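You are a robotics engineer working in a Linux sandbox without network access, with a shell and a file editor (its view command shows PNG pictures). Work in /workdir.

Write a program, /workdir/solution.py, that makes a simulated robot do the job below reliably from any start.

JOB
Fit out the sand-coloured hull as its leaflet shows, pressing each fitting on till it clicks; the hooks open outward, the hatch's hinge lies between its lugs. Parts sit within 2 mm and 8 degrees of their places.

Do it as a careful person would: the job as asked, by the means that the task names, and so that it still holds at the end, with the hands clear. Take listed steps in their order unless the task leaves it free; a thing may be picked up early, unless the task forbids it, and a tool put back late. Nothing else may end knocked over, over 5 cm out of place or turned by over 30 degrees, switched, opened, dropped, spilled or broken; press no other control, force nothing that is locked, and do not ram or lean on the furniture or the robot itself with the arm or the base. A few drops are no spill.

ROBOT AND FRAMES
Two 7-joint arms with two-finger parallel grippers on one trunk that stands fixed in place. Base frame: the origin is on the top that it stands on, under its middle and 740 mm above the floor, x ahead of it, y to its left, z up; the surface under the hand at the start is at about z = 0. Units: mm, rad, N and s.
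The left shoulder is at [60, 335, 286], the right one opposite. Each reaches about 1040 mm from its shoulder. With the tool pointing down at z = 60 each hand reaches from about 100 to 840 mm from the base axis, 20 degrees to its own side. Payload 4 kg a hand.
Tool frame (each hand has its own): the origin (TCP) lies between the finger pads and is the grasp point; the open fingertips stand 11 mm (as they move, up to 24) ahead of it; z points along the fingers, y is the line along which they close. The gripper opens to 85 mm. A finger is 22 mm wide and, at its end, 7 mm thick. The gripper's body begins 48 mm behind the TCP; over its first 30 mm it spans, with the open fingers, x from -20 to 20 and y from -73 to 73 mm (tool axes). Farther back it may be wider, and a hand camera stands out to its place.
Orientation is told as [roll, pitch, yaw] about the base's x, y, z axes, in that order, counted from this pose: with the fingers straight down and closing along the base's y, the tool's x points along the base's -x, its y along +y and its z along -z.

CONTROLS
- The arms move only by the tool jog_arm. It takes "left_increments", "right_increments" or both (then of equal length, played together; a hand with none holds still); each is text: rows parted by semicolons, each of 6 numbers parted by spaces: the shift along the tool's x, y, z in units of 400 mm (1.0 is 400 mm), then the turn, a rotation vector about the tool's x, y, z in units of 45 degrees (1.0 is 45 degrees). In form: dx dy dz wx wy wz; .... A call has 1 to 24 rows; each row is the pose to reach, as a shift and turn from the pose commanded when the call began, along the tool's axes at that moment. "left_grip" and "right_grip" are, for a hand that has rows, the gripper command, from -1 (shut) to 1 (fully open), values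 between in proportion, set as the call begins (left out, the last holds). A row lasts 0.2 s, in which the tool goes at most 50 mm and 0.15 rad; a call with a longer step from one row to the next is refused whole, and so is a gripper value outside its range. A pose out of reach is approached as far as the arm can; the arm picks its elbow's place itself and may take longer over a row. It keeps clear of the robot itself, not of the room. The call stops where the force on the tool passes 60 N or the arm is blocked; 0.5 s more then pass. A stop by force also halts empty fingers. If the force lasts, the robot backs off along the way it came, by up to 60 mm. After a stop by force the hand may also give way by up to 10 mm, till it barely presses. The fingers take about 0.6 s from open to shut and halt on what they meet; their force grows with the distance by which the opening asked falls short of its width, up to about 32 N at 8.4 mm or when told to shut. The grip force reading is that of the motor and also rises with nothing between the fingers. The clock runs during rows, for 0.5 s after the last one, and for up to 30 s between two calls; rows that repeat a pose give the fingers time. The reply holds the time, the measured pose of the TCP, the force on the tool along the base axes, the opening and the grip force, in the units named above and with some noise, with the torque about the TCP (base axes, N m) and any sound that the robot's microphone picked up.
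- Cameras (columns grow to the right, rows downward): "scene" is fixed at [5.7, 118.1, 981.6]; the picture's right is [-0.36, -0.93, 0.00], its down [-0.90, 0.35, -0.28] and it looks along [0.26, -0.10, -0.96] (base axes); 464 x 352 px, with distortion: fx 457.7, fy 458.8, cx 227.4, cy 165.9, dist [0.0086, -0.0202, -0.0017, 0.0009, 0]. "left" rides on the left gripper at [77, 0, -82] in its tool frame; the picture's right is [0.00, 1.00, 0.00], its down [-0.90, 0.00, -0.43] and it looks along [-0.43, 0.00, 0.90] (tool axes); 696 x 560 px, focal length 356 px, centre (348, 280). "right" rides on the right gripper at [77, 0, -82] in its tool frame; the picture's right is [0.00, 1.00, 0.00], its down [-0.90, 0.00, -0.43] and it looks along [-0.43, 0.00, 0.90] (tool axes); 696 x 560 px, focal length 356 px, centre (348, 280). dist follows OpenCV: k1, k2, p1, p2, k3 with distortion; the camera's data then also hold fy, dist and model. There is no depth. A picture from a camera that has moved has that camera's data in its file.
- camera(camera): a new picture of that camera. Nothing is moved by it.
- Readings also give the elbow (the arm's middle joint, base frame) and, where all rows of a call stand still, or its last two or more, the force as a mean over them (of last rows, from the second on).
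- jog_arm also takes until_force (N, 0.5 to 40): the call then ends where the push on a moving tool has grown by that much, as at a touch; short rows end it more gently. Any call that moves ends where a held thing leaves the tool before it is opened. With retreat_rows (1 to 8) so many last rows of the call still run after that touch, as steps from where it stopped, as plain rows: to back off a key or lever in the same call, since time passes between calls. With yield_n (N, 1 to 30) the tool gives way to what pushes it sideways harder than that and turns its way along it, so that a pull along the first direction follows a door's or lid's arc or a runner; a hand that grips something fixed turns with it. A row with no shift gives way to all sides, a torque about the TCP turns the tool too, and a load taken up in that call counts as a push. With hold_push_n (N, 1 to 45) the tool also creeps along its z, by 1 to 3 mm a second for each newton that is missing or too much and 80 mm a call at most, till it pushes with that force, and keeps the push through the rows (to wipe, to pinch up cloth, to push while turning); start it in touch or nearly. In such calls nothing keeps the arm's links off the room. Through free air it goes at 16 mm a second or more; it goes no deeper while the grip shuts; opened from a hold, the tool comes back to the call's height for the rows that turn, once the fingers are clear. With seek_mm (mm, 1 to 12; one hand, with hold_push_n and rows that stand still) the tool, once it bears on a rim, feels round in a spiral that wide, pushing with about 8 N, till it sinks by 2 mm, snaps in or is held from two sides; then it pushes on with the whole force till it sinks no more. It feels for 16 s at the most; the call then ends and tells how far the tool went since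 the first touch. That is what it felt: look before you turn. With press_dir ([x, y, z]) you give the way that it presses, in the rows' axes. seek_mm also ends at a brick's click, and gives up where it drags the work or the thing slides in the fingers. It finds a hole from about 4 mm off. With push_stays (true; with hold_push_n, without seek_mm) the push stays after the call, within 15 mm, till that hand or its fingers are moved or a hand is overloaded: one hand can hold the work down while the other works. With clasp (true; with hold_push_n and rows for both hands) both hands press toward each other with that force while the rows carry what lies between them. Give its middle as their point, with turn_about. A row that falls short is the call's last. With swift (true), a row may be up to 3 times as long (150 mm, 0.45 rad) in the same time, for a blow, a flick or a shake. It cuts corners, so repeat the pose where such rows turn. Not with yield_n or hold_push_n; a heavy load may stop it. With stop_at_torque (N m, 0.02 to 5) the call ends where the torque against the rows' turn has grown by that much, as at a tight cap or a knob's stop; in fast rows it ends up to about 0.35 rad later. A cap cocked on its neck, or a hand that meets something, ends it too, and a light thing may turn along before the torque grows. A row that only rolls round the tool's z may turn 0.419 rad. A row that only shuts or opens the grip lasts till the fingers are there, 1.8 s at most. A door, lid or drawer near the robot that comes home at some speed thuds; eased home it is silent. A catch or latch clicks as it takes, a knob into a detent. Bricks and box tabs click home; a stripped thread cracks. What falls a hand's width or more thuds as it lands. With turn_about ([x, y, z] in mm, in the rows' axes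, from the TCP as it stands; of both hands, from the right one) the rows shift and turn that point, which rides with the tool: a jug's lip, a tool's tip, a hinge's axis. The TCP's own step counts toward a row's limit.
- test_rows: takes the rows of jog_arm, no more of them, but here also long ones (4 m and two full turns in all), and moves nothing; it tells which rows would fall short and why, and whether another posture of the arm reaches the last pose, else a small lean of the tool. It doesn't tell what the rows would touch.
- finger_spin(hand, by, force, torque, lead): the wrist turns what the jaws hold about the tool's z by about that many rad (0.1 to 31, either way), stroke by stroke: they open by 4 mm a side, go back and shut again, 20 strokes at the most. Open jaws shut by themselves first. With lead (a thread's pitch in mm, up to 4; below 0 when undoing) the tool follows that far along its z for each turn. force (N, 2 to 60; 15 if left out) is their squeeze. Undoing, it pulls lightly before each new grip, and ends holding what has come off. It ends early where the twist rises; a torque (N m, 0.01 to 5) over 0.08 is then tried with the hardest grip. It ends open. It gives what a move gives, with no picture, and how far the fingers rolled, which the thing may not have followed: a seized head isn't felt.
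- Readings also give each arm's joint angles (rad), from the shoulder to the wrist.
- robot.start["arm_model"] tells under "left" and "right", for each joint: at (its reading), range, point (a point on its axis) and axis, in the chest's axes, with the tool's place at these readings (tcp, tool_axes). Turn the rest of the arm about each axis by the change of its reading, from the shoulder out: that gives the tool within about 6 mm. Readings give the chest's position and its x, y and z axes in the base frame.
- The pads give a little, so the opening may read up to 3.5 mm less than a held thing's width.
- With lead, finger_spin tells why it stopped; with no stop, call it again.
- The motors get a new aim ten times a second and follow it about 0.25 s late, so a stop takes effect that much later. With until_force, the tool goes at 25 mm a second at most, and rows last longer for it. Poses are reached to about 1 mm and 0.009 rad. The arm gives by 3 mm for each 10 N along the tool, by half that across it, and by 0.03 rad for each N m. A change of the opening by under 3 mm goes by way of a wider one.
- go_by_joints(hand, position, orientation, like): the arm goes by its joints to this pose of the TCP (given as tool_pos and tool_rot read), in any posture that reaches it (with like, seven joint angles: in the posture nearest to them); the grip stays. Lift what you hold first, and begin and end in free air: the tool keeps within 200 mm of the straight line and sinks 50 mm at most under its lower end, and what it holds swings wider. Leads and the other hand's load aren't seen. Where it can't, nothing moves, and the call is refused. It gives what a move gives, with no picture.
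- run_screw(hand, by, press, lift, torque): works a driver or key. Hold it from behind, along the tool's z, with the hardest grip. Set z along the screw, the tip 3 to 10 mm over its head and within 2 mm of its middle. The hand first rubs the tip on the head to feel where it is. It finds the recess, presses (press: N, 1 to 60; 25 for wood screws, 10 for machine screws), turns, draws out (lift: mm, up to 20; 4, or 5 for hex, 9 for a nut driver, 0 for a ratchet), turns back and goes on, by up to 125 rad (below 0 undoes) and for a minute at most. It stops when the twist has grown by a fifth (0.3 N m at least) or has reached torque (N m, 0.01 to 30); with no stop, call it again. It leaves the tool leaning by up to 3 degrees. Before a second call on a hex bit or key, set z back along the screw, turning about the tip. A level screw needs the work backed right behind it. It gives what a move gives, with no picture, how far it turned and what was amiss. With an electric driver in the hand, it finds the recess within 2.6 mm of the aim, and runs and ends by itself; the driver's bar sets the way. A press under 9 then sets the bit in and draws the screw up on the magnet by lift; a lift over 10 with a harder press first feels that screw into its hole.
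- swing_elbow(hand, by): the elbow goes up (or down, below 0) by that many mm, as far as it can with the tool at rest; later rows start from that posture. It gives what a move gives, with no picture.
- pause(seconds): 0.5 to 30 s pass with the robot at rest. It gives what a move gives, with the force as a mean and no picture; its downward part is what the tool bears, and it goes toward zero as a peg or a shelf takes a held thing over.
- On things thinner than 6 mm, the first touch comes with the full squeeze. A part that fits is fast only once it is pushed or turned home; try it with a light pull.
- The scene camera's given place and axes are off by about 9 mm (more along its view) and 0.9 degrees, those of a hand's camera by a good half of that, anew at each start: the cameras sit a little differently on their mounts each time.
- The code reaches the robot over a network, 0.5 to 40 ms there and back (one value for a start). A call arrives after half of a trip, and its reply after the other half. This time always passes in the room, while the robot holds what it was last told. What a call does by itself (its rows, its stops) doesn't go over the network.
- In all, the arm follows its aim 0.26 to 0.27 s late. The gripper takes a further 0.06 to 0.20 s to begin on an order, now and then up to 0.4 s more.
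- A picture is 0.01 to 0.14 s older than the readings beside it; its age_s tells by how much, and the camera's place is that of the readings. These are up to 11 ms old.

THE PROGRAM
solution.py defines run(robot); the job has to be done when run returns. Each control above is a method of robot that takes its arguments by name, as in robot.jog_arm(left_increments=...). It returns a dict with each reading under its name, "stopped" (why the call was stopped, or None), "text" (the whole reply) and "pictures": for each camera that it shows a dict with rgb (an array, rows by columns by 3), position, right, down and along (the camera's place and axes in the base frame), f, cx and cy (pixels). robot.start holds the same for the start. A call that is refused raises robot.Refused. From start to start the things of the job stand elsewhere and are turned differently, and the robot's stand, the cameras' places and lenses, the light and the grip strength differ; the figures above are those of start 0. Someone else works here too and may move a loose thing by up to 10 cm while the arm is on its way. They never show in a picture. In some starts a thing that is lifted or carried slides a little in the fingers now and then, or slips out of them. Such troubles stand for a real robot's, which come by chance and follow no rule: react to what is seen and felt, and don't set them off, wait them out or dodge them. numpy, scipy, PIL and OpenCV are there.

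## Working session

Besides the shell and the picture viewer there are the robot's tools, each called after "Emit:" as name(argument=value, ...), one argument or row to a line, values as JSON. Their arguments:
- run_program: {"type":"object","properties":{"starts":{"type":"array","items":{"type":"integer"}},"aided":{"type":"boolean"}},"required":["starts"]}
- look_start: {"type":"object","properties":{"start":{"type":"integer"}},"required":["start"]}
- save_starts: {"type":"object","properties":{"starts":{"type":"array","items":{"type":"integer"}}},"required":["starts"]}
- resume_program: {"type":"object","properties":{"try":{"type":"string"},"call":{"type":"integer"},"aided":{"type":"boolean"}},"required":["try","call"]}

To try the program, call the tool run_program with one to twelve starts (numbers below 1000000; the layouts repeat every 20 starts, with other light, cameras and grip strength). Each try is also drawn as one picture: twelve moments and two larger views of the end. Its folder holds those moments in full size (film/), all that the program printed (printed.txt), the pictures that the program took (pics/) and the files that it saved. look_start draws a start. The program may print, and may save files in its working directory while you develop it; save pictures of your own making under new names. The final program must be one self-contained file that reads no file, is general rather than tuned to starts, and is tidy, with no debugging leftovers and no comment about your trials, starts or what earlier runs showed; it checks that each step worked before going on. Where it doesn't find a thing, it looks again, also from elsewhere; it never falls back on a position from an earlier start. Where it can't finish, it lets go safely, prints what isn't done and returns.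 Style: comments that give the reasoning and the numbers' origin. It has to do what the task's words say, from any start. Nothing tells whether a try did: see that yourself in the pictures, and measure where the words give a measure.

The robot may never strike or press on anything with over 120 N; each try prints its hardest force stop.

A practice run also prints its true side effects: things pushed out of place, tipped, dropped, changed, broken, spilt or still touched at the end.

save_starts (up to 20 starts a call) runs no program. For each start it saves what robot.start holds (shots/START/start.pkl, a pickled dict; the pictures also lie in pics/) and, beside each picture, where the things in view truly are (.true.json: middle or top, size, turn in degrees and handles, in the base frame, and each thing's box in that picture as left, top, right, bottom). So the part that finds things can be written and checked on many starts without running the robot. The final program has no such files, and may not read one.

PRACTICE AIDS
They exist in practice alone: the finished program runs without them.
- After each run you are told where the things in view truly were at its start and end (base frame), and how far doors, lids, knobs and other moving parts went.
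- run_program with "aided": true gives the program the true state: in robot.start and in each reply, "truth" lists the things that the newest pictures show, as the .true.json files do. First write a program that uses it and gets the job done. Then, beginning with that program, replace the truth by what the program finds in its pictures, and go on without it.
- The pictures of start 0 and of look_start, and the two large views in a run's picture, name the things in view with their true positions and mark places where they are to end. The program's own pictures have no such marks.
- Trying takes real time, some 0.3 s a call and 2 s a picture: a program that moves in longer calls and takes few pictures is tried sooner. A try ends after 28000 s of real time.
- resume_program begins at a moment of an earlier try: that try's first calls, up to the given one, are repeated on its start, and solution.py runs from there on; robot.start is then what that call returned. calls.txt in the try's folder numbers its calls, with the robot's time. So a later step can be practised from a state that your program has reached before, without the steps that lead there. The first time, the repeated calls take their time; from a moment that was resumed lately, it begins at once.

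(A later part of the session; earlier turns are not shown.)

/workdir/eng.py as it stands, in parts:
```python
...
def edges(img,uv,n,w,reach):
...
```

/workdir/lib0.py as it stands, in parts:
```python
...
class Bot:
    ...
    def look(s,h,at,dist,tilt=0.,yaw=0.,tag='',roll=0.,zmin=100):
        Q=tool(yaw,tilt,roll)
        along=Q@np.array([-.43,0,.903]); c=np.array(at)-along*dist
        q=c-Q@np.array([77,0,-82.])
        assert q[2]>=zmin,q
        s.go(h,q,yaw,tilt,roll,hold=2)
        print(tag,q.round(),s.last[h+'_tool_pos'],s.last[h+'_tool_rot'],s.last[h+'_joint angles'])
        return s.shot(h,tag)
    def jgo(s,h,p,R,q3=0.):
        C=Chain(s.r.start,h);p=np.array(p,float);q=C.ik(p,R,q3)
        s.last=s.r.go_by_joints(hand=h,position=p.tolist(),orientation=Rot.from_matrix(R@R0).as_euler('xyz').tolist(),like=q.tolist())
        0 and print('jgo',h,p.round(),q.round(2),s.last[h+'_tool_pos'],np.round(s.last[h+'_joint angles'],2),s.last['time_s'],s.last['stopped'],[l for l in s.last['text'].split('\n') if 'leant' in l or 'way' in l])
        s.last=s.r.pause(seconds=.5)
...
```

```bash
mkdir -p /workdir/src && cd /workdir/src && cat > a_geometry.py <<'E'
"""Fit out the sand-coloured hull as its leaflet shows.

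Everything is modelled as a few convex solids.  The same solids are matched to
the hand cameras' pictures to find poses, and are kept clear of when grasps and
paths are planned.  Each fitting goes round one loop until it is seen on its
place and was heard to click: look, pick up, measure it in the fingers, press
it on, look again.  A fitting that lies badly, was moved or fell is simply met
again by the next look.

Units are mm, rad, N and s.  A pose is a 4 x 4 matrix.
"""
import itertools

import cv2
import numpy as np
from scipy import ndimage
from scipy.spatial import ConvexHull
from scipy.spatial.transform import Rotation

# ------------------------------------------------------------------- geometry

X, Y, Z = np.eye(3)
DEG = np.pi / 180
norm = np.linalg.norm
inverse = np.linalg.inv


def unit(v):
    return v / (norm(v, axis=-1, keepdims=True) + 1e-12)


def ramp(value, zero, one):
    """A soft threshold: 0 at `zero`, rising to 1 at `one`."""
    return np.clip((value - zero) / (one - zero), 0, 1)


def turn(vector):
    return Rotation.from_rotvec(vector).as_matrix()


def frame(position=(0, 0, 0), axes=np.eye(3)):
    pose = np.eye(4)
    pose[:3, :3], pose[:3, 3] = axes, position
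    return pose


def apply(pose, points):
    return np.asarray(points, float) @ pose[:3, :3].T + pose[:3, 3]


def nudged(pose, step):
    """The pose shifted by step[:3] and turned about its own origin by step[3:]."""
    return frame(pose[:3, 3] + step[:3], turn(step[3:]) @ pose[:3, :3])


def difference(pose, origin):
    """The step that `nudged` needs to get from `origin` to `pose`."""
    spin = Rotation.from_matrix(pose[:3, :3] @ origin[:3, :3].T).as_rotvec()
    return np.r_[pose[:3, 3] - origin[:3, 3], spin]


def aligned(a, b):
    """The smallest rotation that lays direction a on direction b."""
    return Rotation.align_vectors([b], [a])[0].as_matrix()


def grid(*axes):
    return np.stack(np.meshgrid(*axes, indexing="ij"), -1).reshape(-1, len(axes)).astype(float)


def box(x0, x1, y0, y1, z0, z1):
    return grid([x0, x1], [y0, y1], [z0, z1])


def block(x, y, half_x, half_y, z0, z1):
    return box(x - half_x, x + half_x, y - half_y, y + half_y, z0, z1)


def filled(corners, step):
    """Points that fill the bounding box of some corners, at most `step` apart."""
    spans = zip(corners.min(0), corners.max(0))
    return grid(*[np.linspace(a, b, int(np.ceil((b - a) / step)) + 1) for a, b in spans])


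def prism(x0, x1, profile):
    """A (y, z) profile drawn out along x."""
    return np.array([[x, y, z] for x in (x0, x1) for y, z in profile], float)


def turned(x, y, *rings):
    """An upright round body from (radius, height) rings."""
    a = np.arange(32) * np.pi / 16
    return np.vstack([np.c_[x + r * np.cos(a), y + r * np.sin(a), np.full(32, z)] for r, z in rings])


class Solid:
    """A convex piece of something, with its colour."""

    def __init__(self, colour, corners, planes=None):
        if planes is None:
            planes = np.unique(ConvexHull(corners).equations.round(6), axis=0)
        self.colour, self.corners, self.planes = colour, corners, planes
        self.low, self.high = corners.min(0), corners.max(0)

    def moved(self, pose):
        normals = self.planes[:, :3] @ pose[:3, :3].T
        planes = np.c_[normals, self.planes[:, 3] - normals @ pose[:3, 3]]
        return Solid(self.colour, apply(pose, self.corners), planes)

    def distance(self, points):
        """Signed distance; beside an edge it comes out a little short, the safe side."""
        return (points @ self.planes[:, :3].T + self.planes[:, 3]).max(1)


def cast(solids, eye, rays):
    """How far each unit ray runs from the eye, and which solid it meets (-1: none)."""
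    reach, met = np.full(len(rays), np.inf), np.full(len(rays), -1)
    for i, solid in enumerate(solids):
        middle = (solid.low + solid.high) / 2 - eye
        tangent = middle @ middle - ((solid.high - solid.low) ** 2).sum() / 4
        near = np.flatnonzero(rays @ middle > np.sqrt(tangent)) if tangent > 0 else np.arange(len(rays))
        if len(near):
            slope = solid.planes[:, :3] @ rays[near].T + 1e-12
            t = -(solid.planes @ np.r_[eye, 1])[:, None] / slope
            enter, leave = np.where(slope < 0, t, -np.inf).max(0), np.where(slope > 0, t, np.inf).min(0)
            hit = (enter > 0) & (enter < leave) & (enter < reach[near])
            reach[near[hit]], met[near[hit]] = enter[hit], i
    return reach, met


class Obstacles:
    """Solids to keep clear of."""

    def __init__(self, solids):
        self.solids = solids
        self.low, self.high = np.array([s.low for s in solids]), np.array([s.high for s in solids])

    def gap(self, balls, enough=25.0):
        """The least distance of balls (x, y, z, radius) from the solids, up to `enough`."""
        centres, radii = balls[:, :3], balls[:, 3]
        low, high = (centres - radii[:, None]).min(0), (centres + radii[:, None]).max(0)
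        apart = np.maximum(self.low - high, low - self.high).max(1)
        for i in np.argsort(apart):
            if apart[i] >= enough:
                break
            enough = min(enough, (self.solids[i].distance(centres) - radii).min())
        return enough


def balls(points, radius=0.0):
    return np.c_[points, np.broadcast_to(radius, len(points))]


def carried(pose, cloud):
    return np.c_[apply(pose, cloud[:, :3]), cloud[:, 3]]


class Shape:
    """Solids that make up one thing, with points 1 mm apart on their edges.

    Only the edges of `traced` are true enough to measure by; `bulk` just hides
    things and stands in the way.
    """

    def __init__(self, traced, bulk=()):
        self.solids = [Solid(colour, corners) for colour, corners in (*traced, *bulk)]
        self.corners = np.vstack([s.corners for s in self.solids])
        self.middle = (self.corners.min(0) + self.corners.max(0)) / 2
        self.radius = norm(self.corners - self.middle, axis=1).max()
        rows = []
        for index, (_, corners) in enumerate(traced):
            hull = ConvexHull(corners)
            normals = hull.equations[:, :3]
            for i, j in itertools.product(range(len(normals)), range(3)):
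                other = hull.neighbors[i, j]
                if other > i and normals[i] @ normals[other] < 0.9999:
                    a, b = corners[np.delete(hull.simplices[i], j)]
                    count = max(1, round(norm(b - a)))
                    rows += [[*(a + (b - a) * (k + 0.5) / count), *(b - a), *normals[i], *normals[other], index]
                             for k in range(count)]
        rows = np.array(rows).reshape(-1, 13)
        self.spots, self.along, self.face1, self.face2 = np.split(rows[:, :12], 4, axis=1)
        self.owner = rows[:, 12].astype(int)

    def at(self, pose):
        return [solid.moved(pose) for solid in self.solids]


E
cat > b_models.py <<'E'
# ------------------------------------------------------- the kit and its bench
# All sizes are measured on the things themselves, from close pictures.


def hull_shape():
    """The hull on its cradle.  Origin: on the table under its middle; y runs to the box end."""
    traced = [("sand", prism(-42.69, 42.69, [(-130.7, 45.4), (-107.9, 51.5), (132.2, 51.5), (135.4, 45.7)])),
              ("sand", box(-21.74, 21.74, 130, 169.06, 12, 30.7))]  # the deck, and the box's shelf
    bulk = [("dark", box(-42, 42, -146, -128, 12, 42)), ("sand", box(-42, 42, -120, 138, 12, 41)),
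            ("sand", box(-42, 42, -153, -145, 12, 20)), ("sand", turned(0, -124.62, (10, 44), (10, 52))),
            ("sand", box(-23, 23, -51, 3, 50, 52.5)), ("sand", turned(0, 57.5, (20, 50), (20, 52.5))),
            ("metal", box(-76, 76, -190, 184, 0, 8))]
    track = [(-148, 22), (-148, 34), (-135, 44), (-100, 58), (100, 58), (132, 44), (145, 34), (145, 22),
             (130, 10), (-130, 10)]
    for s in (-1, 1):
        traced += [("sand", block(16 * s, -160.05, 7.84, 7.84, 14, 32.5))]  # hook socket
        traced += [("sand", block(52 * s, y, 11.32, 6.24, 12, 23.4)) for y in (-161.6, 152.6)]  # flap sockets
        bulk += [("dark", prism(46 * s, 64 * s, track)), ("sand", box(5.2 * s, 9.5 * s, 78, 88, 51, 58)),
                 ("sand", box(44 * s, 60 * s, -155, -146, 12, 22)), ("sand", box(44 * s, 60 * s, 138, 148, 12, 20)),
                 ("sand", box(25 * s, 38 * s, -152, -144, 20, 36)), ("sand", box(25 * s, 30 * s, 136, 143, 20, 36))]
        bulk += [("white", block(67 * s, y, 4, 15, 8, 16)) for y in (-88, 85)]  # the cradle's stops
        bulk += [("white", block(52 * s, y, 8, 4, 8, 16)) for y in (-173, 171)]
    for x, y, foot, top in ((0, -124.62, 52, 61.6), (0, -38.53, 52.75, 59.6), (0, -10.5, 52.75, 59.6),
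                            (0, 57.51, 52.9, 59.65), (11, 157.57, 30.7, 37.5), (-11, 157.57, 30.7, 37.5)):
        traced += [("pin", turned(x, y, (2.9, foot), (2.9, top - 1.6), (1.75, top)))]
    return Shape(traced, bulk)


def hook_shape():
    """Peg, flange, shank and the bend in six pieces; it opens toward +x."""
    solids = [("dark", block(0, 0, 4, 4, 0, 8)), ("red", block(0, 0, 6, 6, 8, 10.3)),
              ("red", box(-6, 0, -4, 4, 10.3, 27.5))]
    for start in np.linspace(np.pi, -15 * DEG, 7)[:-1]:
        arc = [(r, start - part * 32.5 * DEG) for r in (4.5, 10.5) for part in (0, 0.5, 1)]
        solids += [("red", np.array([[4.5 + r * np.cos(a), y, 27.5 + r * np.sin(a)] for r, a in arc for y in (-4, 4)]))]
    return Shape(solids)


class Kind:
    """One kind of fitting.  Its origin is under its foot, with z up as it sits on the hull.

    pinches: (closing direction, width, corners of the patch midway between the faces gripped)
    stands:  the directions that may point down when it is set on the table
    twins:   the turns about z that leave it looking the same
    marks:   dark spots that tell its sides apart: (spot, its normal, step to plain ground)
    entry:   how far above its seat it first meets the pin or socket
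    """

    def __init__(self, name, colours, shape, pinches, stands, twins, entry, marks=()):
        self.name, self.colours, self.shape, self.pinches = name, colours, shape, pinches
        self.stands, self.entry, self.marks = stands, entry, marks
        self.twins = [frame(axes=turn(Z * 2 * np.pi * i / twins)) for i in range(twins)]
        self.cloud = balls(shape.spots[::3])


def across(angles, width, z0, z1):
    """Pinches across a round body."""
    return [(turn(Z * a * DEG) @ Y, width, box(-1.5, 1.5, 0, 0, z0, z1) @ turn(Z * a * DEG).T) for a in angles]


def holes(*places):
    return [((x, y, 1.5), -Z, 6.5 * X) for x, y in places]


PLATE = Kind("armour plate", ("green", "dark"), Shape([("green", block(0, 0, 26, 22, 0, 9))]),
             [(Y, 44, box(-26, 26, 0, 0, 0, 9)), (X, 52, box(0, 0, -22, 22, 0, 9)), (Z, 9, block(0, 0, 26, 22, 4.5, 4.5))],
             [-Z, X, -X, Y, -Y, Z], twins=2, entry=8, marks=holes((14, 0), (-14, 0)))
HATCH = Kind("hatch cover", ("green", "dark"),
             Shape([("green", turned(0, 0, (18, 0), (18, 9), (8, 11))), ("green", box(-28, -17, -5, 5, 0, 9))]),
             across((0, 25, -25, 45, -45), 36, 0, 9) + [(Z, 10.5, block(0, 0, 12, 12, 5.25, 5.25))],
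             [-Z, -X, Z], twins=1, entry=8, marks=holes((0, 0)))
WHEEL = Kind("spare wheel", ("green", "dark"),
             Shape([("green", turned(0, 0, (15, 0), (15, 12)))], [("green", turned(0, 0, (4.5, 12), (4.5, 14)))]),
             across(range(0, 180, 30), 30, 0, 12) + [(Z, 14, block(0, 0, 4, 4, 7, 7))],
             [-Z, X, -X, Y, -Y, Z], twins=12, entry=10, marks=holes((0, 0)))
BOX = Kind("stowage box", ("green", "dark"), Shape([("green", block(0, 0, 11, 20, 0, 22))]),
           [(Y, 40, box(-11, 11, 0, 0, 0, 22)), (X, 22, box(0, 0, -20, 20, 0, 22)), (Z, 22, block(0, 0, 11, 20, 11, 11))],
           [-Z, X, -X, Y, -Y, Z], twins=2, entry=8,
           marks=holes((0, 11), (0, -11)) + [((x, y, z), n, 4.5 * Y) for y in (-11, 11)  # the straps
                                             for x, z, n in ((11, 9, X), (-11, 9, -X), (0, 22, Z))])
HOOK = Kind("tow hook", ("red", "dark"), hook_shape(),
            [(Y, 8, np.vstack([box(-6, 0, 0, 0, 12, 33), box(0, 12, 0, 0, 32, 37)])),
             (X, 21, box(4.5, 4.5, -4, 4, 25, 30))],
            [-Z, -X, Y, -Y], twins=1, entry=9)
FLAP = Kind("mud flap", ("dark",), Shape([("dark", block(0, 0, 2.4, 11, 7.5, 37)), ("dark", block(0, 0, 2.2, 7.5, 0, 7.5))]),
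            [(Y, 22, box(-2.4, 2.4, 0, 0, 8, 37)), (X, 4.8, box(0, 0, -11, 11, 8, 37)), (Z, 37, block(0, 0, 2.2, 7, 18.5, 18.5))],
            [-Z, X, -X], twins=2, entry=8)
KINDS = (PLATE, HATCH, WHEEL, BOX, HOOK, FLAP)

# The leaflet's steps in their order, with each seat in the hull's frame.  The
# quarter turn puts the hatch's hinge toward its lugs and the hooks' mouths outward.
STEPS = [(kind, frame(place, turn(-Z * np.pi / 2))) for kind, place in (
    (PLATE, (0, -24.52, 52)), (HATCH, (0, 57.51, 52)), (WHEEL, (0, -124.62, 52)), (BOX, (0, 157.57, 30)),
    (HOOK, (16, -160.05, 24)), (HOOK, (-16, -160.05, 24)),
    (FLAP, (52, -161.6, 16)), (FLAP, (-52, -161.6, 16)), (FLAP, (52, 152.6, 16)), (FLAP, (-52, 152.6, 16)))]

HULL = hull_shape()
RACK = Shape([("white", block(0, 0, 24, 110, 0, 5))],
             [("white", block(0, y, 11.3, 7.8, 5, 15)) for y in range(-90, 91, 36)])

# Generous bounds, in the hull's frame, of what shares the bench and must be left
# alone: the leaflet leaning back behind the cradle, the other kit's loose wheels,
# the other kit itself, and the wall beyond the box end.
NEIGHBOURS = Shape([], [
    ("any", np.array([[x, y, z] for x, z in ((80, 0), (255, 275), (500, 275), (500, 0)) for y in (-310, 310)], float)),
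    ("any", box(-176, 92, -431, -308, 0, 24)), ("any", box(130, 500, -900, -300, 0, 300)),
    ("any", box(-250, 500, -900, -450, 0, 170)), ("any", box(-900, 600, 380, 500, 0, 1500))])

# In the base frame: the table top, the trunk with its foot plate, and the arms' columns.
TABLE = Solid("table", box(-300, 1000, -900, 1000, -50, 0))
TRUNK = [Solid("any", turned(0, 0, (47, 0), (47, 1000))), Solid("any", box(0, 66, -28, 28, 70, 110))]
COLUMNS = {hand: Solid("any", turned(60, y, (58, 0), (58, 330))) for hand, y in (("left", 330), ("right", -330))}


def tip_lead(opening):
    """How far the fingertips stand ahead of the TCP; the linkage swings them forward as it shuts."""
    return np.interp(opening, [0, 13, 30, 51, 68, 85], [24.1, 24.1, 23.6, 20.8, 16.8, 11])


def finger_solids(opening):
    """What the hand's own camera sees of it, in the tool frame."""
    half, tip = opening / 2, tip_lead(opening)
    solids = [box(-22, 22, -45, 45, -100, -47)]
    for s in (-1, 1):
        solids += [box(-11, 11, s * half, s * (half + 7), tip - 38, tip),
                   box(-8, 8, s * (half + 7), s * (half + 14), tip - 45, tip - 6),
                   np.vstack([box(-19, 19, s * half, s * (half + 32), tip - 55, tip - 39),
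                              box(-19, 19, s * 8, s * (half + 36), -70, -60)])]
    return [Solid("finger", corners) for corners in solids]


# The hand as balls, in the tool frame.  One finger is given from its pad's face and tip.
FINGER = np.vstack([balls(grid(np.linspace(-11, 11, 7), [0, 7], [0, -3.5, -7, -11, -16, -22, -29, -37])),
                    balls(grid([-7, -2.3, 2.3, 7], [13], [-6.5, -11, -16, -22, -29, -37])),
                    balls(grid([-11, 0, 11], [8, 16, 25], [-49, -60]), 8)])
PALM = np.vstack([balls(grid([0], np.linspace(-52, 52, 7), [-69, -85]), 22),  # the body
                  balls(grid([0], [0], [-105, -135]), 46),
                  balls(grid([70, 81, 92], [-7, 7], [-91, -110]), 11),  # the camera
                  balls(grid([-43], [-12, 12], [-96, -112]), 15),
                  balls(grid([60], [-36, 0, 36], [-155]), 28)])  # the wrist's module


def hand_cloud(opening):
    finger = FINGER + [0, opening / 2, tip_lead(opening), 0]
    return np.vstack([finger, finger * [1, -1, 1, 1], PALM])


E
cat > c_vision.py <<'E'
# --------------------------------------------------------------------- vision

TABLE_TINT = np.float32([0.84, 1, 1.12])  # the table's blue beside a neutral white

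# Which colours lie just inside an outline; green in shade cannot be told from dark.
INSIDE = {"green": ("green", "dark"), "dark": ("dark",), "red": ("red",), "sand": ("sand",),
          "white": ("white",), "pin": ("pin",)}
# Which colours a known solid may show, so that they are no sign of a loose fitting.
SHOWS = {**INSIDE, "sand": ("sand", "dark"), "pin": ("dark",), "metal": ("white",), "table": (),
         "finger": ("dark", "green"), "any": ("green", "dark", "red", "white", "sand")}


def sample(image, pixels):
    """Interpolated values at (..., 2) pixels; zero outside the picture."""
    rows = np.float32(pixels).reshape(-1, 2)
    rows = np.vstack([rows, np.zeros((1024 - len(rows) % 1024, 2), np.float32)]).reshape(-1, 1024, 2)
    values = cv2.remap(image, rows, None, cv2.INTER_LINEAR).reshape(-1, *image.shape[2:])
    return values[:pixels.size // 2].reshape(pixels.shape[:-1] + image.shape[2:])


class Camera:
    """What is known of one hand camera: its mounting error and its white balance."""

    def __init__(self):
        self.mount, self.tint, self.calibrated = np.eye(4), TABLE_TINT, False

    def balanced(self, rgb):
        """The picture scaled so that the table has its true tint and a brightness of one."""
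        pixels = rgb[::4, ::4].reshape(-1, 3) + 1
        bright = pixels[pixels[:, 1] > 0.55 * np.percentile(pixels[:, 1], 90)]
        blueness = bright[:, 2] / bright[:, 0]
        table = np.median(bright[blueness > 0.93 * np.percentile(blueness, 95)], 0)
        if table[2] > 1.15 * table[0]:  # else no table is in view, and the last tint holds
            self.tint = table / table[1]
        return rgb * np.float32(TABLE_TINT / self.tint / table[1])


class View:
    """One picture: where it was taken from, and how well each pixel matches each colour."""

    def __init__(self, picture, camera, tool, opening):
        self.camera = camera
        self.given = frame(picture["position"], np.c_[picture["right"], picture["down"], picture["along"]])
        self.focal, self.centre = picture["f"], np.array([picture["cx"], picture["cy"]])
        self.fingers = [solid.moved(tool) for solid in finger_solids(opening)]
        self.image = cv2.GaussianBlur(camera.balanced(np.float32(picture["rgb"])), (0, 0), 0.7)
        r, g, b = cv2.split(self.image)
        light = (r + g + b) / 3
        redder, bluer = (r - g) / (light + 0.06), (b - g) / (light + 0.06)
        warm = redder - bluer
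        # Thresholds lie midway between the kit's paints and the table, lit or in shade.
        red = ramp(redder, 0.35, 0.55)
        green = ramp(bluer, -0.1, -0.2) * ramp(redder, 0.02, -0.06)
        sand = ramp(warm, 0.17, 0.3) * ramp(redder, 0, 0.06) * (1 - red)
        dark = ramp(light - np.minimum(warm, 0), 0.68, 0.52) * (1 - np.maximum.reduce([red, green, sand]))
        white = ramp(light, 0.6, 0.75) * ramp(abs(warm - 0.04), 0.2, 0.12)
        self.colour = dict(red=red, green=green, sand=sand, dark=dark, white=white, pin=1 - sand)

    @property
    def pose(self):
        return self.given @ self.camera.mount

    @property
    def eye(self):
        return self.pose[:3, 3]

    def project(self, points):
        local = apply(inverse(self.pose), points)
        return local[..., :2] / np.maximum(local[..., 2:], 1) * self.focal + self.centre

    def rays(self, pixels):
        return unit(np.c_[(pixels - self.centre) / self.focal, np.ones(len(pixels))]) @ self.pose[:3, :3].T

    def shows(self, pixels, margin=3):
        size = np.array(self.image.shape[1::-1])
        return ((pixels >= margin) & (pixels < size - 1 - margin)).all(-1)

    def likeness(self, colours):
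        return np.minimum(sum(self.colour[c] for c in colours), 1)


def outline(shape, pose, view, others):
    """The visible points of a thing's outline, with their pixels, outward normals and colours."""
    sight = shape.spots - apply(inverse(pose), view.eye)
    rim = np.flatnonzero((sight * shape.face1).sum(1) * (sight * shape.face2).sum(1) < 0)
    rim = rim[view.shows(view.project(apply(pose, shape.spots[rim])), 6)]
    points = apply(pose, shape.spots[rim])
    pixels, depth = view.project(points), norm(sight[rim], axis=1)
    normals = np.cross(sight[rim], shape.along[rim])
    normals *= np.sign((normals * (shape.face1 + shape.face2)[rim]).sum(1))[:, None]
    normals = unit((normals @ pose[:3, :3].T @ view.pose[:3, :3])[:, :2])
    # An edge counts if its own colour lies just inside it, and another one behind it just outside.
    solids = shape.at(pose) + others + view.fingers
    colours = np.array([s.colour for s in solids] + ["none"])
    own = colours[shape.owner[rim]]
    probes = pixels + normals * np.array([-2, -0.4, 0.4, 2])[:, None, None]
    reach, met = (a.reshape(4, -1) for a in cast(solids, view.eye, view.rays(probes.reshape(-1, 2))))
    inside = (colours[met] == own) & (met < len(shape.solids))
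    outside = (colours[met] != own) & (colours[met] != "finger") & ((reach > depth - 2) | (own == "pin"))
    keep = inside[:2].all(0) & outside[2:].all(0)
    return points[keep], pixels[keep], normals[keep], own[keep]


def edge_offsets(view, pixels, normals, colours, reach):
    """How far along each normal the picture's edge lies, in pixels; NaN where there is none."""
    steps = np.arange(-reach - 2.5, reach + 2.6, 0.5)
    line = pixels[:, None] + normals[:, None] * steps[:, None]
    profile, like = sample(view.image, line), np.zeros(line.shape[:2])
    for colour in set(colours):
        like[colours == colour] = sum(sample(view.colour[c], line[colours == colour]) for c in INSIDE[colour])
    like = np.minimum(like, 1)
    slope = norm(profile[:, 6:-2] - profile[:, 2:-6], axis=2)
    before, here, after = slope[:, :-2], slope[:, 1:-1], slope[:, 2:]
    # The steepest place of a change from the thing's colour to another, the nearer the better.
    leaving = (like[:, :-8] - like[:, 8:])[:, 1:-1]
    merit = ((here >= before) & (here > after) & (here > 0.05) & (leaving > 0.3)) * np.sqrt(here) * leaving
    best = (merit * np.exp(-(steps[5:-5] / reach) ** 2)).argmax(1)
    a, b, c, merit = (v[np.arange(len(best)), best] for v in (before, here, after, merit))
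    return np.where(merit > 0, steps[5:-5][best] + 0.25 * (a - c) / np.minimum(a - 2 * b + c, -1e-9), np.nan)


def freedom(shift, spin, axes=np.eye(3)):
    """Columns of likely error of a pose: so many mm along, and degrees about, each axis."""
    return np.kron(np.eye(2), axes) * np.r_[np.broadcast_to(shift, 3), np.broadcast_to(spin, 3) * DEG]


def refine(shape, prior, modes, views, others, reaches=(6, 4, 3, 2), calibrate=None):
    """Lay a shape's outline on the pictures' edges.

    The pose may leave `prior` along the columns of `modes`; the mount of the camera
    `calibrate` is fitted with it.  Returns the pose and the share of the visible
    outline that then lies on an edge.
    """
    pose, count = prior, modes.shape[1]
    mount_modes = freedom(6, 0.6)  # as the robot's data sheet gives the mounting error
    state = np.zeros(count + 6)
    if calibrate:
        state[count:] = np.linalg.solve(mount_modes, difference(calibrate.mount, np.eye(4)))
    for reach in reaches:
        slopes, offsets = [np.zeros((0, count + 6))], [np.zeros(0)]
        for view in views:
            points, pixels, normals, colours = outline(shape, pose, view, others)
            if len(points):
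                # How each edge point moves along its normal, in pixels, as the thing or the camera moves.
                axes, sight = view.pose[:3, :3], points - view.eye
                tilt = -((pixels - view.centre) * normals).sum(1) / view.focal
                push = np.c_[normals, tilt] @ axes.T * (view.focal / (sight @ axes[:, 2]))[:, None]
                by_thing = np.c_[push, np.cross(points - pose[:3, 3], push)] @ modes
                by_mount = -np.c_[push @ axes, np.cross(sight, push) @ axes] @ mount_modes
                slopes.append(np.c_[by_thing, by_mount * (view.camera is calibrate)])
                offsets.append(edge_offsets(view, pixels, normals, colours, reach))
        slopes, offsets = np.vstack(slopes), np.concatenate(offsets)
        expected, found = len(offsets), np.isfinite(offsets)
        slopes, offsets = slopes[found], offsets[found]
        step = np.zeros(count + 6)
        for scale in (reach / 2, reach / 3, reach / 4, reach / 4):
            # Stray edges lose their weight.  Neighbours err alike, so each counts as good to a pixel only.
            weighted = slopes.T / (1 + ((offsets - slopes @ step) / scale) ** 2)
            step = np.linalg.solve(weighted @ slopes + np.eye(count + 6), weighted @ offsets - state)
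        state += step
        pose = nudged(prior, modes @ state[:count])
        if calibrate:
            calibrate.mount = nudged(np.eye(4), mount_modes @ state[count:])
    return pose, (abs(offsets - slopes @ step) < 1).sum() / (expected + 10)


class Evidence:
    """What a view shows beyond the things already known."""

    def __init__(self, view, known):
        self.view = view
        height, width = view.image.shape[:2]
        solids = known + view.fingers
        pixels = grid(np.arange(1, height, 3), np.arange(1, width, 3))[:, ::-1]
        reach, met = cast(solids, view.eye, view.rays(pixels))

        def spread(values):  # to full size, and 3 px wider for the models' errors
            small = cv2.dilate(np.float32(values).reshape(len(range(1, height, 3)), -1), np.ones((3, 3)))
            return cv2.resize(small, (width, height), interpolation=cv2.INTER_NEAREST)

        self.reach = -spread(-np.minimum(reach, 5000))
        self.fresh = {colour: view.colour[colour] * (1 - spread(np.array([colour in SHOWS[s.colour] for s in solids] + [1])[met]))
                      for colour in ("green", "red", "dark", "white", "sand")}

    def votes(self, colours):
        """Per pixel: +1 for these colours unexplained, -1 for other colours, 0 if it cannot be told."""
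        return np.minimum(sum(self.fresh[c] for c in colours), 1) - (1 - self.view.likeness(colours))

    def read(self, image, points, slack=4):
        """An image's values at some points, zero where they are hidden."""
        pixels = self.view.project(points)
        return sample(image, pixels) * (sample(self.reach, pixels) > norm(points - self.view.eye, axis=-1) - slack)


def find_slab(evidence, colour, size, height, area):
    """The pose of a level rectangle of one colour and the share of it seen, from a plan of the area."""
    (x0, x1), (y0, y1), cell = *area, 3.0
    xs, ys = np.arange(x0, x1, cell), np.arange(y0, y1, cell)
    points = grid(xs, ys, [height])
    plan = np.clip(sum(e.read(e.votes([colour]), points) for e in evidence), -1, 1).reshape(len(xs), -1)
    offsets = np.arange(-55, 56) * cell
    best = (-np.inf,)
    for angle in np.arange(-90, 90, 3) * DEG:
        beyond = (abs(grid(offsets, offsets) @ turn(Z * angle)[:2, :2]) - np.array(size) / 2).max(1).reshape(111, 111)
        stencil = np.float32(beyond < 0) - 0.5 * np.float32((beyond > 0) & (beyond < 8))
        score = cv2.filter2D(np.float32(plan), -1, stencil, borderType=cv2.BORDER_CONSTANT) / (beyond < 0).sum()
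        i, j = np.unravel_index(score.argmax(), score.shape)
        best = max(best, (score[i, j], xs[i], ys[j], angle))
    return frame((*best[1:3], 0), turn(Z * best[3])), best[0]


E
```

```text
(no output)
```

```bash
cd /workdir/src && python3 - <<'E'
s=open('c_vision.py').read()
a=s.index('class Evidence:');b=s.index('    def votes(')
s=s[:a]+'''class Evidence:
    """What a view shows beyond the things already known."""

    def __init__(self, view, known):
        self.view = view
        height, width = view.image.shape[:2]
        rows, columns = np.arange(1, height, 3), np.arange(1, width, 3)
        self.rays = view.rays(grid(rows, columns)[:, ::-1]).reshape(len(rows), len(columns), 3)
        self.reach = np.full((height, width), 5000, np.float32)
        self.fresh = {colour: view.colour[colour].copy() for colour in SHOWS["any"]}
        self.explain(known + view.fingers)

    def explain(self, solids):
        """Take these solids as known from now on."""
        def spread(values):  # to full size, and 3 px wider for the models' errors
            small = cv2.dilate(np.float32(values).reshape(self.rays.shape[:2]), np.ones((3, 3)))
            return cv2.resize(small, self.reach.shape[::-1], interpolation=cv2.INTER_NEAREST)

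        reach, met = cast(solids, self.view.eye, self.rays.reshape(-1, 3))
        self.reach = np.minimum(self.reach, -spread(-np.minimum(reach, 5000)))
        for colour, fresh in self.fresh.items():
            fresh *= 1 - spread(np.array([colour in SHOWS[s.colour] for s in solids] + [False])[met])

'''+s[b:]
s+='''def sightings(evidence, area):
    """Places over the area where the views agree on a fitting's colours, the plainest first."""
    cell = 3.0  # below the flap's thickness, so that none slips between the cells
    axes = [np.arange(*area[0], cell), np.arange(*area[1], cell), np.arange(2, 90, cell)]
    points = grid(*axes)
    yes, no, left = np.zeros(len(points)), np.zeros(len(points)), np.arange(len(points))
    for e in evidence:
        vote = e.read(e.votes(("green", "red", "dark")), points[left])
        yes[left] += vote > 0.4
        no[left] += vote < -0.6
        left = left[no[left] < 2]
    taken = (yes >= 2 + 2 * no) & (no < 2)
    density = ndimage.gaussian_filter(np.float32(taken).reshape([len(a) for a in axes]), 5 / cell, mode="constant")
    peaks = np.flatnonzero((density == ndimage.maximum_filter(density, 7)) & (density > 0.08))
    places = []
    for peak in peaks[np.argsort(-density.ravel()[peaks])]:
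        lump = points[taken]
        place = points[peak]
        for _ in range(3):  # slide to the middle of the lump
            place = lump[norm(lump - place, axis=1) < 20].mean(0)
        places.append(place)
    return places


def apart(kind, axes, others):
    """The angles between one orientation of a fitting and others, its twins counting as the same."""
    traces = [((axes @ twin[:3, :3]) * others).sum((-2, -1)) for twin in kind.twins]
    return np.arccos(np.clip((np.max(traces, 0) - 1) / 2, -1, 1))


@functools.cache
def orientations(kind):
    """Ways a fitting may lie: each face, edge or corner of a cube down, turned in steps of 15 degrees."""
    kept = np.eye(3)[None]
    for down in sorted(grid(*[[-1, 0, 1]] * 3), key=norm)[1:]:
        for yaw in np.arange(0, 360, 15) * DEG:
            axes = turn(Z * yaw) @ aligned(unit(down), -Z)
            if apart(kind, axes, kept).min() > 10 * DEG:
                kept = np.vstack([kept, axes[None]])
    return kept


def guesses(kind, place, evidence):
    """Rough poses near a place, best first, each with the area (mm2) that its silhouettes explain."""
    shape, axes = kind.shape, orientations(kind)
    cell = (shape.radius + 1) / 16  # each silhouette is drawn on 33 x 33 cells
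    shifts = grid(*[np.arange(-12, 12.1, 2)] * 3)
    play = int(21 / cell) + 1  # the longest of these shifts, in cells
    span = np.arange(-16 - play, 17 + play) * cell
    score = np.zeros((len(axes), len(shifts)), np.float32)
    for e in evidence:
        sight = place - e.view.eye
        basis = aligned(Z, unit(sight))
        patch = e.read(e.votes(kind.colours), place + grid(span, span) @ basis[:, :2].T, shape.radius)
        windows = np.lib.stride_tricks.sliding_window_view(np.float32(patch).reshape(len(span), -1), (33, 33))
        drawn = np.zeros((len(axes), 33, 33), np.uint8)
        for solid in shape.solids:
            local = (solid.corners - shape.middle) @ axes.swapaxes(1, 2) @ basis
            flat = local[..., 1::-1] / (1 + local[..., 2:] / norm(sight)) / cell + 16
            for canvas, corners in zip(drawn, np.ascontiguousarray(flat * 16, np.int32)):
                cv2.fillConvexPoly(canvas, cv2.convexHull(corners), 1, shift=4)
        overlap = np.float32(drawn).reshape(len(axes), -1) @ windows.reshape(-1, 33 * 33).T
        i, j = np.rint(shifts @ basis[:, :2] / cell).astype(int).T + play
        score += overlap[:, i * (2 * play + 1) + j] * cell ** 2
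    score *= np.where(abs(axes[:, 2]).max(1) > 0.99, 1, 0.93)[:, None]  # things mostly lie on a face
    best, poses = score.max(1), []
    while len(poses) < 6 and best.max() > max(0.7 * score.max(), 0):
        i = best.argmax()
        poses.append((best[i], frame(place + shifts[score[i].argmax()] - axes[i] @ shape.middle, axes[i])))
        best[apart(kind, axes[i], axes) < 35 * DEG] = 0
    return poses


def covered(kind, pose, view, others):
    """The pixels, one to a square millimetre, at which a fitting should be in sight."""
    middle = apply(pose, kind.shape.middle)
    span = np.arange(-kind.shape.radius, kind.shape.radius)
    points = middle + grid(span, span) @ aligned(Z, unit(middle - view.eye))[:, :2].T
    met = cast(kind.shape.at(pose) + others + view.fingers, view.eye, unit(points - view.eye))[1]
    pixels = view.project(points[(met >= 0) & (met < len(kind.shape.solids))])
    return pixels[view.shows(pixels)]


def contradicted(kind, pose, views, others):
    """Whether other colours show on a good part of where a fitting should be."""
    like = np.concatenate([sample(v.likeness(kind.colours), covered(kind, pose, v, others)) for v in views])
    return len(like) > 60 and like.mean() < 0.7


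def markings(kind, pose, views, others):
    """From -1 to 1: how plainly the holes and straps that should be in sight are there."""
    votes = []
    for view, (spot, normal, step) in itertools.product(views, kind.marks):
        points = apply(pose, [spot, spot + step, spot - step])
        facing = unit(view.eye - points[0]) @ pose[:3, :3] @ normal
        reach = cast(others + view.fingers, view.eye, unit(points - view.eye))[0]
        if facing > 0.3 and view.shows(view.project(points)).all() and (reach > norm(points - view.eye, axis=1)).all():
            mark, *ground = sample(view.image, view.project(points))[:, 1]
            votes.append(facing * (2 * ramp(mark / (min(ground) + 0.01), 0.97, 0.7) - 1))
    return sum(votes) / (len(votes) + 1)


def recognise(kinds, place, evidence, others):
    """The (kind, pose) that best explains what the views show at a place, or None."""
    near = place + grid(*[[-4, 0, 4]] * 3)
    evidence = [e for e in evidence if e.read(e.votes(("green", "red", "dark")), near).max() > 0.4]
    evidence = sorted(evidence, key=lambda e: norm(e.view.eye - place))[:4]
    views = [e.view for e in evidence]
    if len(views) < 2:
        return None
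    share = {c: np.mean([e.read(e.fresh[c], near) for e in evidence]) for c in ("green", "red", "dark")}
    rough = [(area, kind, pose) for kind in kinds
             if share[kind.colours[0]] > 0.12 * sum(share.values()) or kind is WHEEL  # its tyre may be all that shows
             for area, pose in guesses(kind, place, evidence)]
    best, found = 0, None
    for area, kind, pose in rough:
        if area > 0.7 * max(r[0] for r in rough):
            modes = freedom(4, 10)
            modes[:3, 3:] = np.cross(pose[:3, :3] @ kind.shape.middle, modes[3:, 3:].T).T  # turns about its middle
            pose, matched = refine(kind.shape, pose, modes, views, others, (8, 6, 4, 3, 2))
            votes = np.concatenate([sample(e.votes(kind.colours), covered(kind, pose, e.view, others)) for e in evidence])
            merit = votes.sum() * (0.5 + matched) * (1 + 0.4 * markings(kind, pose, views, others))
            if merit > best and matched > 0.4 and votes.sum() > 0.4 * len(votes):
                best, found = merit, (kind, pose)
    return found


'''
open('c_vision.py','w').write(s)
s=open('a_geometry.py').read()
s=s.replace("import itertools\n","import functools\nimport itertools\nimport re\n")
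open('a_geometry.py','w').write(s)
s=open('b_models.py').read()
a=s.index('def across(');b=s.index('KINDS = ')
s=s[:a]+'''def patch(*bounds):
    return filled(box(*bounds), 1.0)


def across(angles, width, height):
    """Pinches across a round body."""
    return [(turn(Z * a * DEG) @ Y, width, patch(-1.5, 1.5, 0, 0, 0, height) @ turn(Z * a * DEG).T) for a in angles]


def squarely(x, y, z):
    """The three pinches of a block of this size."""
    return [(Y, y, patch(-x / 2, x / 2, 0, 0, 0, z)), (X, x, patch(0, 0, -y / 2, y / 2, 0, z)),
            (Z, z, patch(-x / 2, x / 2, -y / 2, y / 2, z / 2, z / 2))]


def holes(*places):
    return [((x, y, 1.5), -Z, 6.5 * X) for x, y in places]


ANY_FACE = [-Z, X, -X, Y, -Y, Z]
STRAPS = [((x, y, z), normal, 4.5 * Y) for y in (-11, 11) for x, z, normal in ((11, 9, X), (-11, 9, -X), (0, 22, Z))]
PLATE = Kind("armour plate", ("green", "dark"), Shape([("green", block(0, 0, 26, 22, 0, 9))]),
             squarely(52, 44, 9), ANY_FACE, twins=2, entry=8, marks=holes((14, 0), (-14, 0)))
HATCH = Kind("hatch cover", ("green", "dark"),
             Shape([("green", turned(0, 0, (18, 0), (18, 9), (8, 11))), ("green", box(-28, -17, -5, 5, 0, 9))]),
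             across((0, 25, -25, 45, -45), 36, 9) + [(Z, 11, patch(-6, 6, -6, 6, 5.5, 5.5))],
             [-Z, -X, Z], twins=1, entry=8, marks=holes((0, 0)))
WHEEL = Kind("spare wheel", ("green", "dark"),
             Shape([("green", turned(0, 0, (15, 0), (15, 12)))], [("green", turned(0, 0, (4.5, 12), (4.5, 14)))]),
             across(range(0, 180, 30), 30, 12) + [(Z, 14, patch(-3, 3, -3, 3, 7, 7))],
             ANY_FACE, twins=12, entry=10, marks=holes((0, 0)))
BOX = Kind("stowage box", ("green", "dark"), Shape([("green", block(0, 0, 11, 20, 0, 22))]),
           squarely(22, 40, 22), ANY_FACE, twins=2, entry=8, marks=holes((0, 11), (0, -11)) + STRAPS)
HOOK = Kind("tow hook", ("red", "dark"), hook_shape(),
            [(Y, 8, np.vstack([patch(-6, 0, 0, 0, 12, 31), patch(-2, 11, 0, 0, 32, 37)])),
             (X, 21, patch(4.5, 4.5, -4, 4, 25, 30))], [-Z, -X, Y, -Y], twins=1, entry=9)
FLAP = Kind("mud flap", ("dark",),
            Shape([("dark", block(0, 0, 2.4, 11, 7.5, 37)), ("dark", block(0, 0, 2.2, 7.5, 0, 7.5))]),
            [(Y, 22, patch(-2.4, 2.4, 0, 0, 8, 37)), (X, 4.8, patch(0, 0, -11, 11, 8, 37)),
             (Z, 37, patch(-2, 2, -7, 7, 18.5, 18.5))], [-Z, X, -X], twins=2, entry=8)
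'''+s[b:]
s=s.replace("pinches: (closing direction, width, corners of the patch midway between the faces gripped)","pinches: (closing direction, width, a point for each mm2 midway between the faces gripped)")
open('b_models.py','w').write(s)
E
cat > d_arm.py <<'E'
# ----------------------------------------------------------------------- arms

UPRIGHT = np.diag([-1.0, 1, -1])  # the tool's axes at roll = pitch = yaw = 0
LINKS = (420.8, 314.4, 309.5)  # shoulder to elbow to wrist to TCP, from the robot's arm model
LOWER = np.array([-3.054, -2.199, -3.054, 0.035, -3.054, -2.042, -3.054])  # joint limits, likewise
UPPER = np.array([3.054, 2.199, 3.054, 2.531, 3.054, 2.042, 3.054])
OPEN = 85.0


class Setback(Exception):
    """This attempt has failed; the next one starts with a fresh look."""


class Blocked(Setback):
    """There is no way to a pose, and nothing has moved."""


class Dropped(Setback):
    """The fitting is no longer in the fingers."""


def about_z(angle):
    c, s = np.cos(angle), np.sin(angle)
    return np.array([[c, -s, 0], [s, c, 0], [0, 0, 1]])


def about_y(angle):
    c, s = np.cos(angle), np.sin(angle)
    return np.array([[c, 0, s], [0, 1, 0], [-s, 0, c]])


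def raised(pose, by):
    return frame(Z * by) @ pose


def backed(tool, by):
    return tool @ frame(-Z * by)


class Link:
    """The line to the robot; it keeps the latest readings and all that was heard."""

    def __init__(self, robot):
        self.robot, self.readings, self.sounds = robot, dict(robot.start), []

    def call(self, control, **arguments):
        try:
            reply = getattr(self.robot, control)(**arguments)
        except self.robot.Refused as refusal:
            raise Blocked(str(refusal)) from refusal
        self.readings.update(reply)
        for line in re.findall(r"heard: (.*)", reply["text"]):
            self.sounds += re.findall(r"snap|click|pop", line)
        return reply


class Arm:
    """One arm: its kinematics, its camera and its plain moves."""

    def __init__(self, link, hand):
        self.link, self.hand, self.camera = link, hand, Camera()
        side = 1 if hand == "left" else -1
        self.shoulder = np.array([60, 330 * side, 285.8])
        self.signs = np.array([-side, 1, side, 1, side, 1, side])
        self.holding = None  # the width of what is in the fingers

    def reading(self, name):
        return np.array(self.link.readings[f"{self.hand}_{name}"], float)

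    @property
    def tool(self):
        return frame(self.reading("tool_pos"), Rotation.from_euler("xyz", self.reading("tool_rot")).as_matrix() @ UPRIGHT)

    @property
    def joints(self):
        return self.reading("joint angles")

    @property
    def opening(self):
        return float(np.clip(self.reading("grip_width"), 0, OPEN))

    def forward(self, joints):
        """The tool's pose, and the links as balls.  The links' small sideways offsets are left out."""
        angles, axes, ends = joints * self.signs, np.eye(3), [self.shoulder]
        for i, length in enumerate(LINKS):
            axes = axes @ about_z(angles[2 * i]) @ about_y(angles[2 * i + 1])
            ends.append(ends[-1] + axes[:, 2] * length)
        centres = np.vstack([np.linspace(ends[0], ends[1], 7)[2:], np.linspace(ends[1], ends[2], 6)[1:],
                             np.linspace(ends[2], ends[3], 7)[1:4]])
        return frame(ends[3], axes @ about_z(angles[6] + np.pi)), balls(centres, [65] * 6 + [58] * 5 + [50] * 2)

    def solve(self, tool, swivel):
        """The elbow-up joints for a pose, with the upper arm's own turn given; None if out of reach."""
        upper, fore, hand = LINKS
        wrist = tool[:3, 3] - hand * tool[:3, 2] - self.shoulder
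        bend = (wrist @ wrist - upper ** 2 - fore ** 2) / (2 * upper * fore)
        if not -1 < bend < 0.97:  # nearly stretched, the arm is too soft and too slow
            return None
        elbow, third = np.arccos(bend), swivel * self.signs[2]
        x, y, z = about_z(third) @ [fore * np.sin(elbow), 0, upper + fore * bend]
        if abs(wrist[2]) > np.hypot(x, z):
            return None
        second = np.arccos(wrist[2] / np.hypot(x, z)) - np.arctan2(x, z)
        first = np.arctan2(wrist[1], wrist[0]) - np.arctan2(y, x * np.cos(second) + z * np.sin(second))
        rest = (about_z(first) @ about_y(second) @ about_z(third) @ about_y(elbow)).T @ tool[:3, :3] @ about_z(np.pi)
        fifth = np.arctan2(rest[1, 2], rest[0, 2])
        fifth -= np.pi * np.sign(fifth) * (abs(fifth) > 2.4)  # bend the wrist the other way rather than wind it up
        rest = about_z(fifth).T @ rest
        angles = [first, second, third, elbow, fifth, np.arctan2(rest[0, 2], rest[2, 2]), np.arctan2(rest[1, 0], rest[1, 1])]
        joints = (angles * self.signs + np.pi) % (2 * np.pi) - np.pi
        return joints if ((joints > LOWER + 0.06) & (joints < UPPER - 0.06)).all() else None

    def posture(self, tool, obstacles, also=()):
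        """Joints for a pose that keep the links clear and also serve some poses near it; None if there are none."""
        for swivel in (0, 0.35, -0.35, 0.7, -0.7, 1.1, -1.1):
            every = [self.solve(pose, swivel) for pose in (tool, *also)]
            if all(q is not None and abs(q - every[0]).max() < 1 for q in every):
                # 0.2 rad of the last joint's range stay in hand for corrections on the spot.
                if abs(every[0][6]) < UPPER[6] - 0.2 and obstacles.gap(self.forward(every[0])[1]) > 10:
                    return every[0]
        return None

    def clearance(self, start, end, cloud, obstacles):
        """The least gap on the way between two (tool, joints) stations, going by the joints."""
        slips = [tool[:3, 3] - self.forward(joints)[0][:3, 3] for tool, joints in (start, end)]
        length = norm(end[0][:3, 3] - start[0][:3, 3]) + 80 * abs(end[1] - start[1]).max()
        least = np.inf
        for t in np.linspace(0, 1, int(length / 8) + 2):
            tool, links = self.forward(start[1] + t * (end[1] - start[1]))
            tool[:3, 3] += slips[0] + t * (slips[1] - slips[0])
            least = min(least, obstacles.gap(carried(tool, cloud)), 3 * obstacles.gap(links))
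            if least < 0:
                break
        return least

    def act(self, control, **arguments):
        """Call a control, and notice if what was held has gone."""
        reply = self.link.call(control, **arguments)
        if self.holding and ("left the tool" in reply["text"] or self.opening < self.holding - 4):
            self.holding = None
            raise Dropped("it slipped out of the fingers")
        return reply

    def go(self, tool, joints=None, within=2.0):
        """Go by the joints, which is more exact than rows, and make sure of having arrived."""
        like = self.joints if joints is None else joints
        for _ in range(3):
            reply = self.act("go_by_joints", hand=self.hand, position=tool[:3, 3].tolist(), like=like.tolist(),
                             orientation=Rotation.from_matrix(tool[:3, :3] @ UPRIGHT).as_euler("xyz").tolist())
            off = norm(difference(self.tool, tool) * [1, 1, 1, 20, 20, 20])
            if reply["stopped"] and "left the tool" not in reply["text"]:
                break
            if off < within:
                return
        if off > 2.5:
            raise Setback(f"the {self.hand} arm was stopped on its way")

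    def jog(self, shifts, **options):
        """Rows of shifts, given along the base axes."""
        rows = ";".join("%.5f %.5f %.5f 0 0 0" % tuple(shift @ self.tool[:3, :3] / 400) for shift in shifts)
        return self.act("jog_arm", **{f"{self.hand}_increments": rows}, **options)

    def feel(self, shift, force):
        """Move in a straight line, but stop at a touch; tells whether there was one."""
        count = int(norm(shift) / 45) + 1
        return bool(self.jog([shift * (i + 1) / count for i in range(count)], until_force=force)["stopped"])

    def push(self, direction, force, rows=12, **options):
        self.jog(np.zeros((rows, 3)), hold_push_n=force, press_dir=(direction @ self.tool[:3, :3]).tolist(), **options)

    def grip(self, opening):
        self.holding = None
        for _ in range(2):  # the report of a late slip halts the fingers once
            if not self.jog(np.zeros((1, 3)), **{f"{self.hand}_grip": min(opening / OPEN, 1) * 2 - 1})["stopped"]:
                break

    def view(self):
        self.act("pause", seconds=0.5)  # a picture is up to 0.14 s old, so the arm must have been still
        picture = self.act("camera", camera=self.hand)["pictures"][self.hand]
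        return View(picture, self.camera, self.tool, self.opening)

    def follow(self, stations):
        for tool, joints in stations:
            if norm(difference(tool, self.tool) * [1, 1, 1, 50, 50, 50]) > 1.5 or abs(joints - self.joints).max() > 0.2:
                self.go(tool, joints)

    def station(self, tool, near):
        """(tool, joints) with a posture close to `near`, or None."""
        for change in (0, 0.2, -0.2):
            joints = self.solve(tool, near[2] + change)
            if joints is not None and abs(joints - near).max() < 1.2:
                return tool, joints
        return None

    def swing(self, start, end, cloud, obstacles):
        """Stations of a free move: straight if that is clear, else up, across and down; None if blocked."""
        if self.clearance(start, end, cloud, obstacles) > 15:
            return [end]
        for rise in (0, 40, 90, 160, 250):
            top = max(start[0][2, 3], end[0][2, 3]) + rise
            up, over = (self.station(raised(tool, top - tool[2, 3]), joints) for tool, joints in (start, end))
            if up and over and all(self.clearance(a, b, cloud, obstacles) > gap
                                   for a, b, gap in ((up, over, 15), (over, end, 0), (start, up, 0))):
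                return [up, over, end]
        return None

    def glide(self, start, end, via, cloud, obstacles):
        """Stations of a carry that stays low, so that what slips does not fall far; None if blocked."""
        corners = np.array([start[0][:3, 3], *via, end[0][:3, 3]])
        places = [corners[0]]
        for a, b in itertools.pairwise(corners):
            places += list(np.linspace(a, b, int(norm((b - a)[:2]) / 70) + 2)[1:])
        run = np.r_[0, np.cumsum(norm(np.diff(places, axis=0)[:, :2], axis=1) + 1)]
        postures = [start[1] + t * (end[1] - start[1]) for t in run / run[-1]]

        def at(i, height):
            return self.station(frame((*places[i][:2], height), self.forward(postures[i])[0][:3, :3]), postures[i])

        lowest, heights = min(corners[0][2], corners[-1][2]), [corners[0][2]]
        for i in range(len(places) - 1):
            for height in np.arange(lowest, 260, 8):
                a, b = at(i, height), at(i + 1, height)
                if a and b and self.clearance(a, b, cloud, obstacles) > 9:
                    heights.append(height)
                    break
            else:
                return None
        heights.append(corners[-1][2])
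        stations = [at(i, max(pair)) for i, pair in enumerate(itertools.pairwise(heights))] + [end]
        return stations if all(stations) else None

    def rest(self):
        """The station of the arm stood up high on its own side, out of the way and out of sight."""
        joints = np.array([0, 0, 0, 1.1, 0, 1.1, np.clip(self.joints[6], -2.5, 2.5)])
        return self.forward(joints)[0], joints


E
cat > e_plan.py <<'E'
# --------------------------------------------------------------------- grasps

FINGER_GAP = 1.2  # the least room at the fingers: what the pictures and the arm may be off together
STEEPEST = 58 * DEG  # leaning farther, the gripper's body comes down to the table
APPROACH = 30  # from this far back the hand goes in a straight line


@functools.cache
def grasps(kind):
    """Every way to hold a fitting: the tool's poses in its frame, the widths, and how poor each hold is."""
    poses, widths, costs = [], [], []
    for rank, (closing, width, points) in enumerate(kind.pinches):
        middle = points.mean(0)
        first = -Z if abs(closing[2]) < 0.5 else X
        for angle in np.arange(0, 360, 10) * DEG:
            along = turn(closing * angle) @ first
            side = np.cross(closing, along)
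            x, z = (points - middle) @ side, (points - middle) @ along
            for offset, tip in grid(np.arange(-15, 16, 3), z.min() + np.arange(3, 36, 1.25)):
                held = points[(abs(x - offset) < 11) & (z < tip) & (z > tip - 35)]  # what the pads cover
                if len(held) >= 12:
                    # Best is a large patch, in the middle of the pads and in line with the push.
                    lever = norm(np.cross(held.mean(0) - kind.shape.middle * Z, closing)[2])
                    cost = (-np.log(min(len(held) / len(points), 100 / len(points), 0.8)) + 0.03 * lever
                            + 0.02 * abs(offset) + 0.01 * tip - 0.01 * z.min() + kind.pinch_cost(rank))
                    origin = middle + side * offset + along * (tip - tip_lead(width))
                    poses += [frame(origin, np.c_[s * side, s * closing, along]) for s in (1, -1)]
                    widths += [width] * 2
                    costs += [cost] * 2
    return np.array(poses), np.array(widths), np.array(costs) - min(costs)


E
echo
```

```text
(no output)
```

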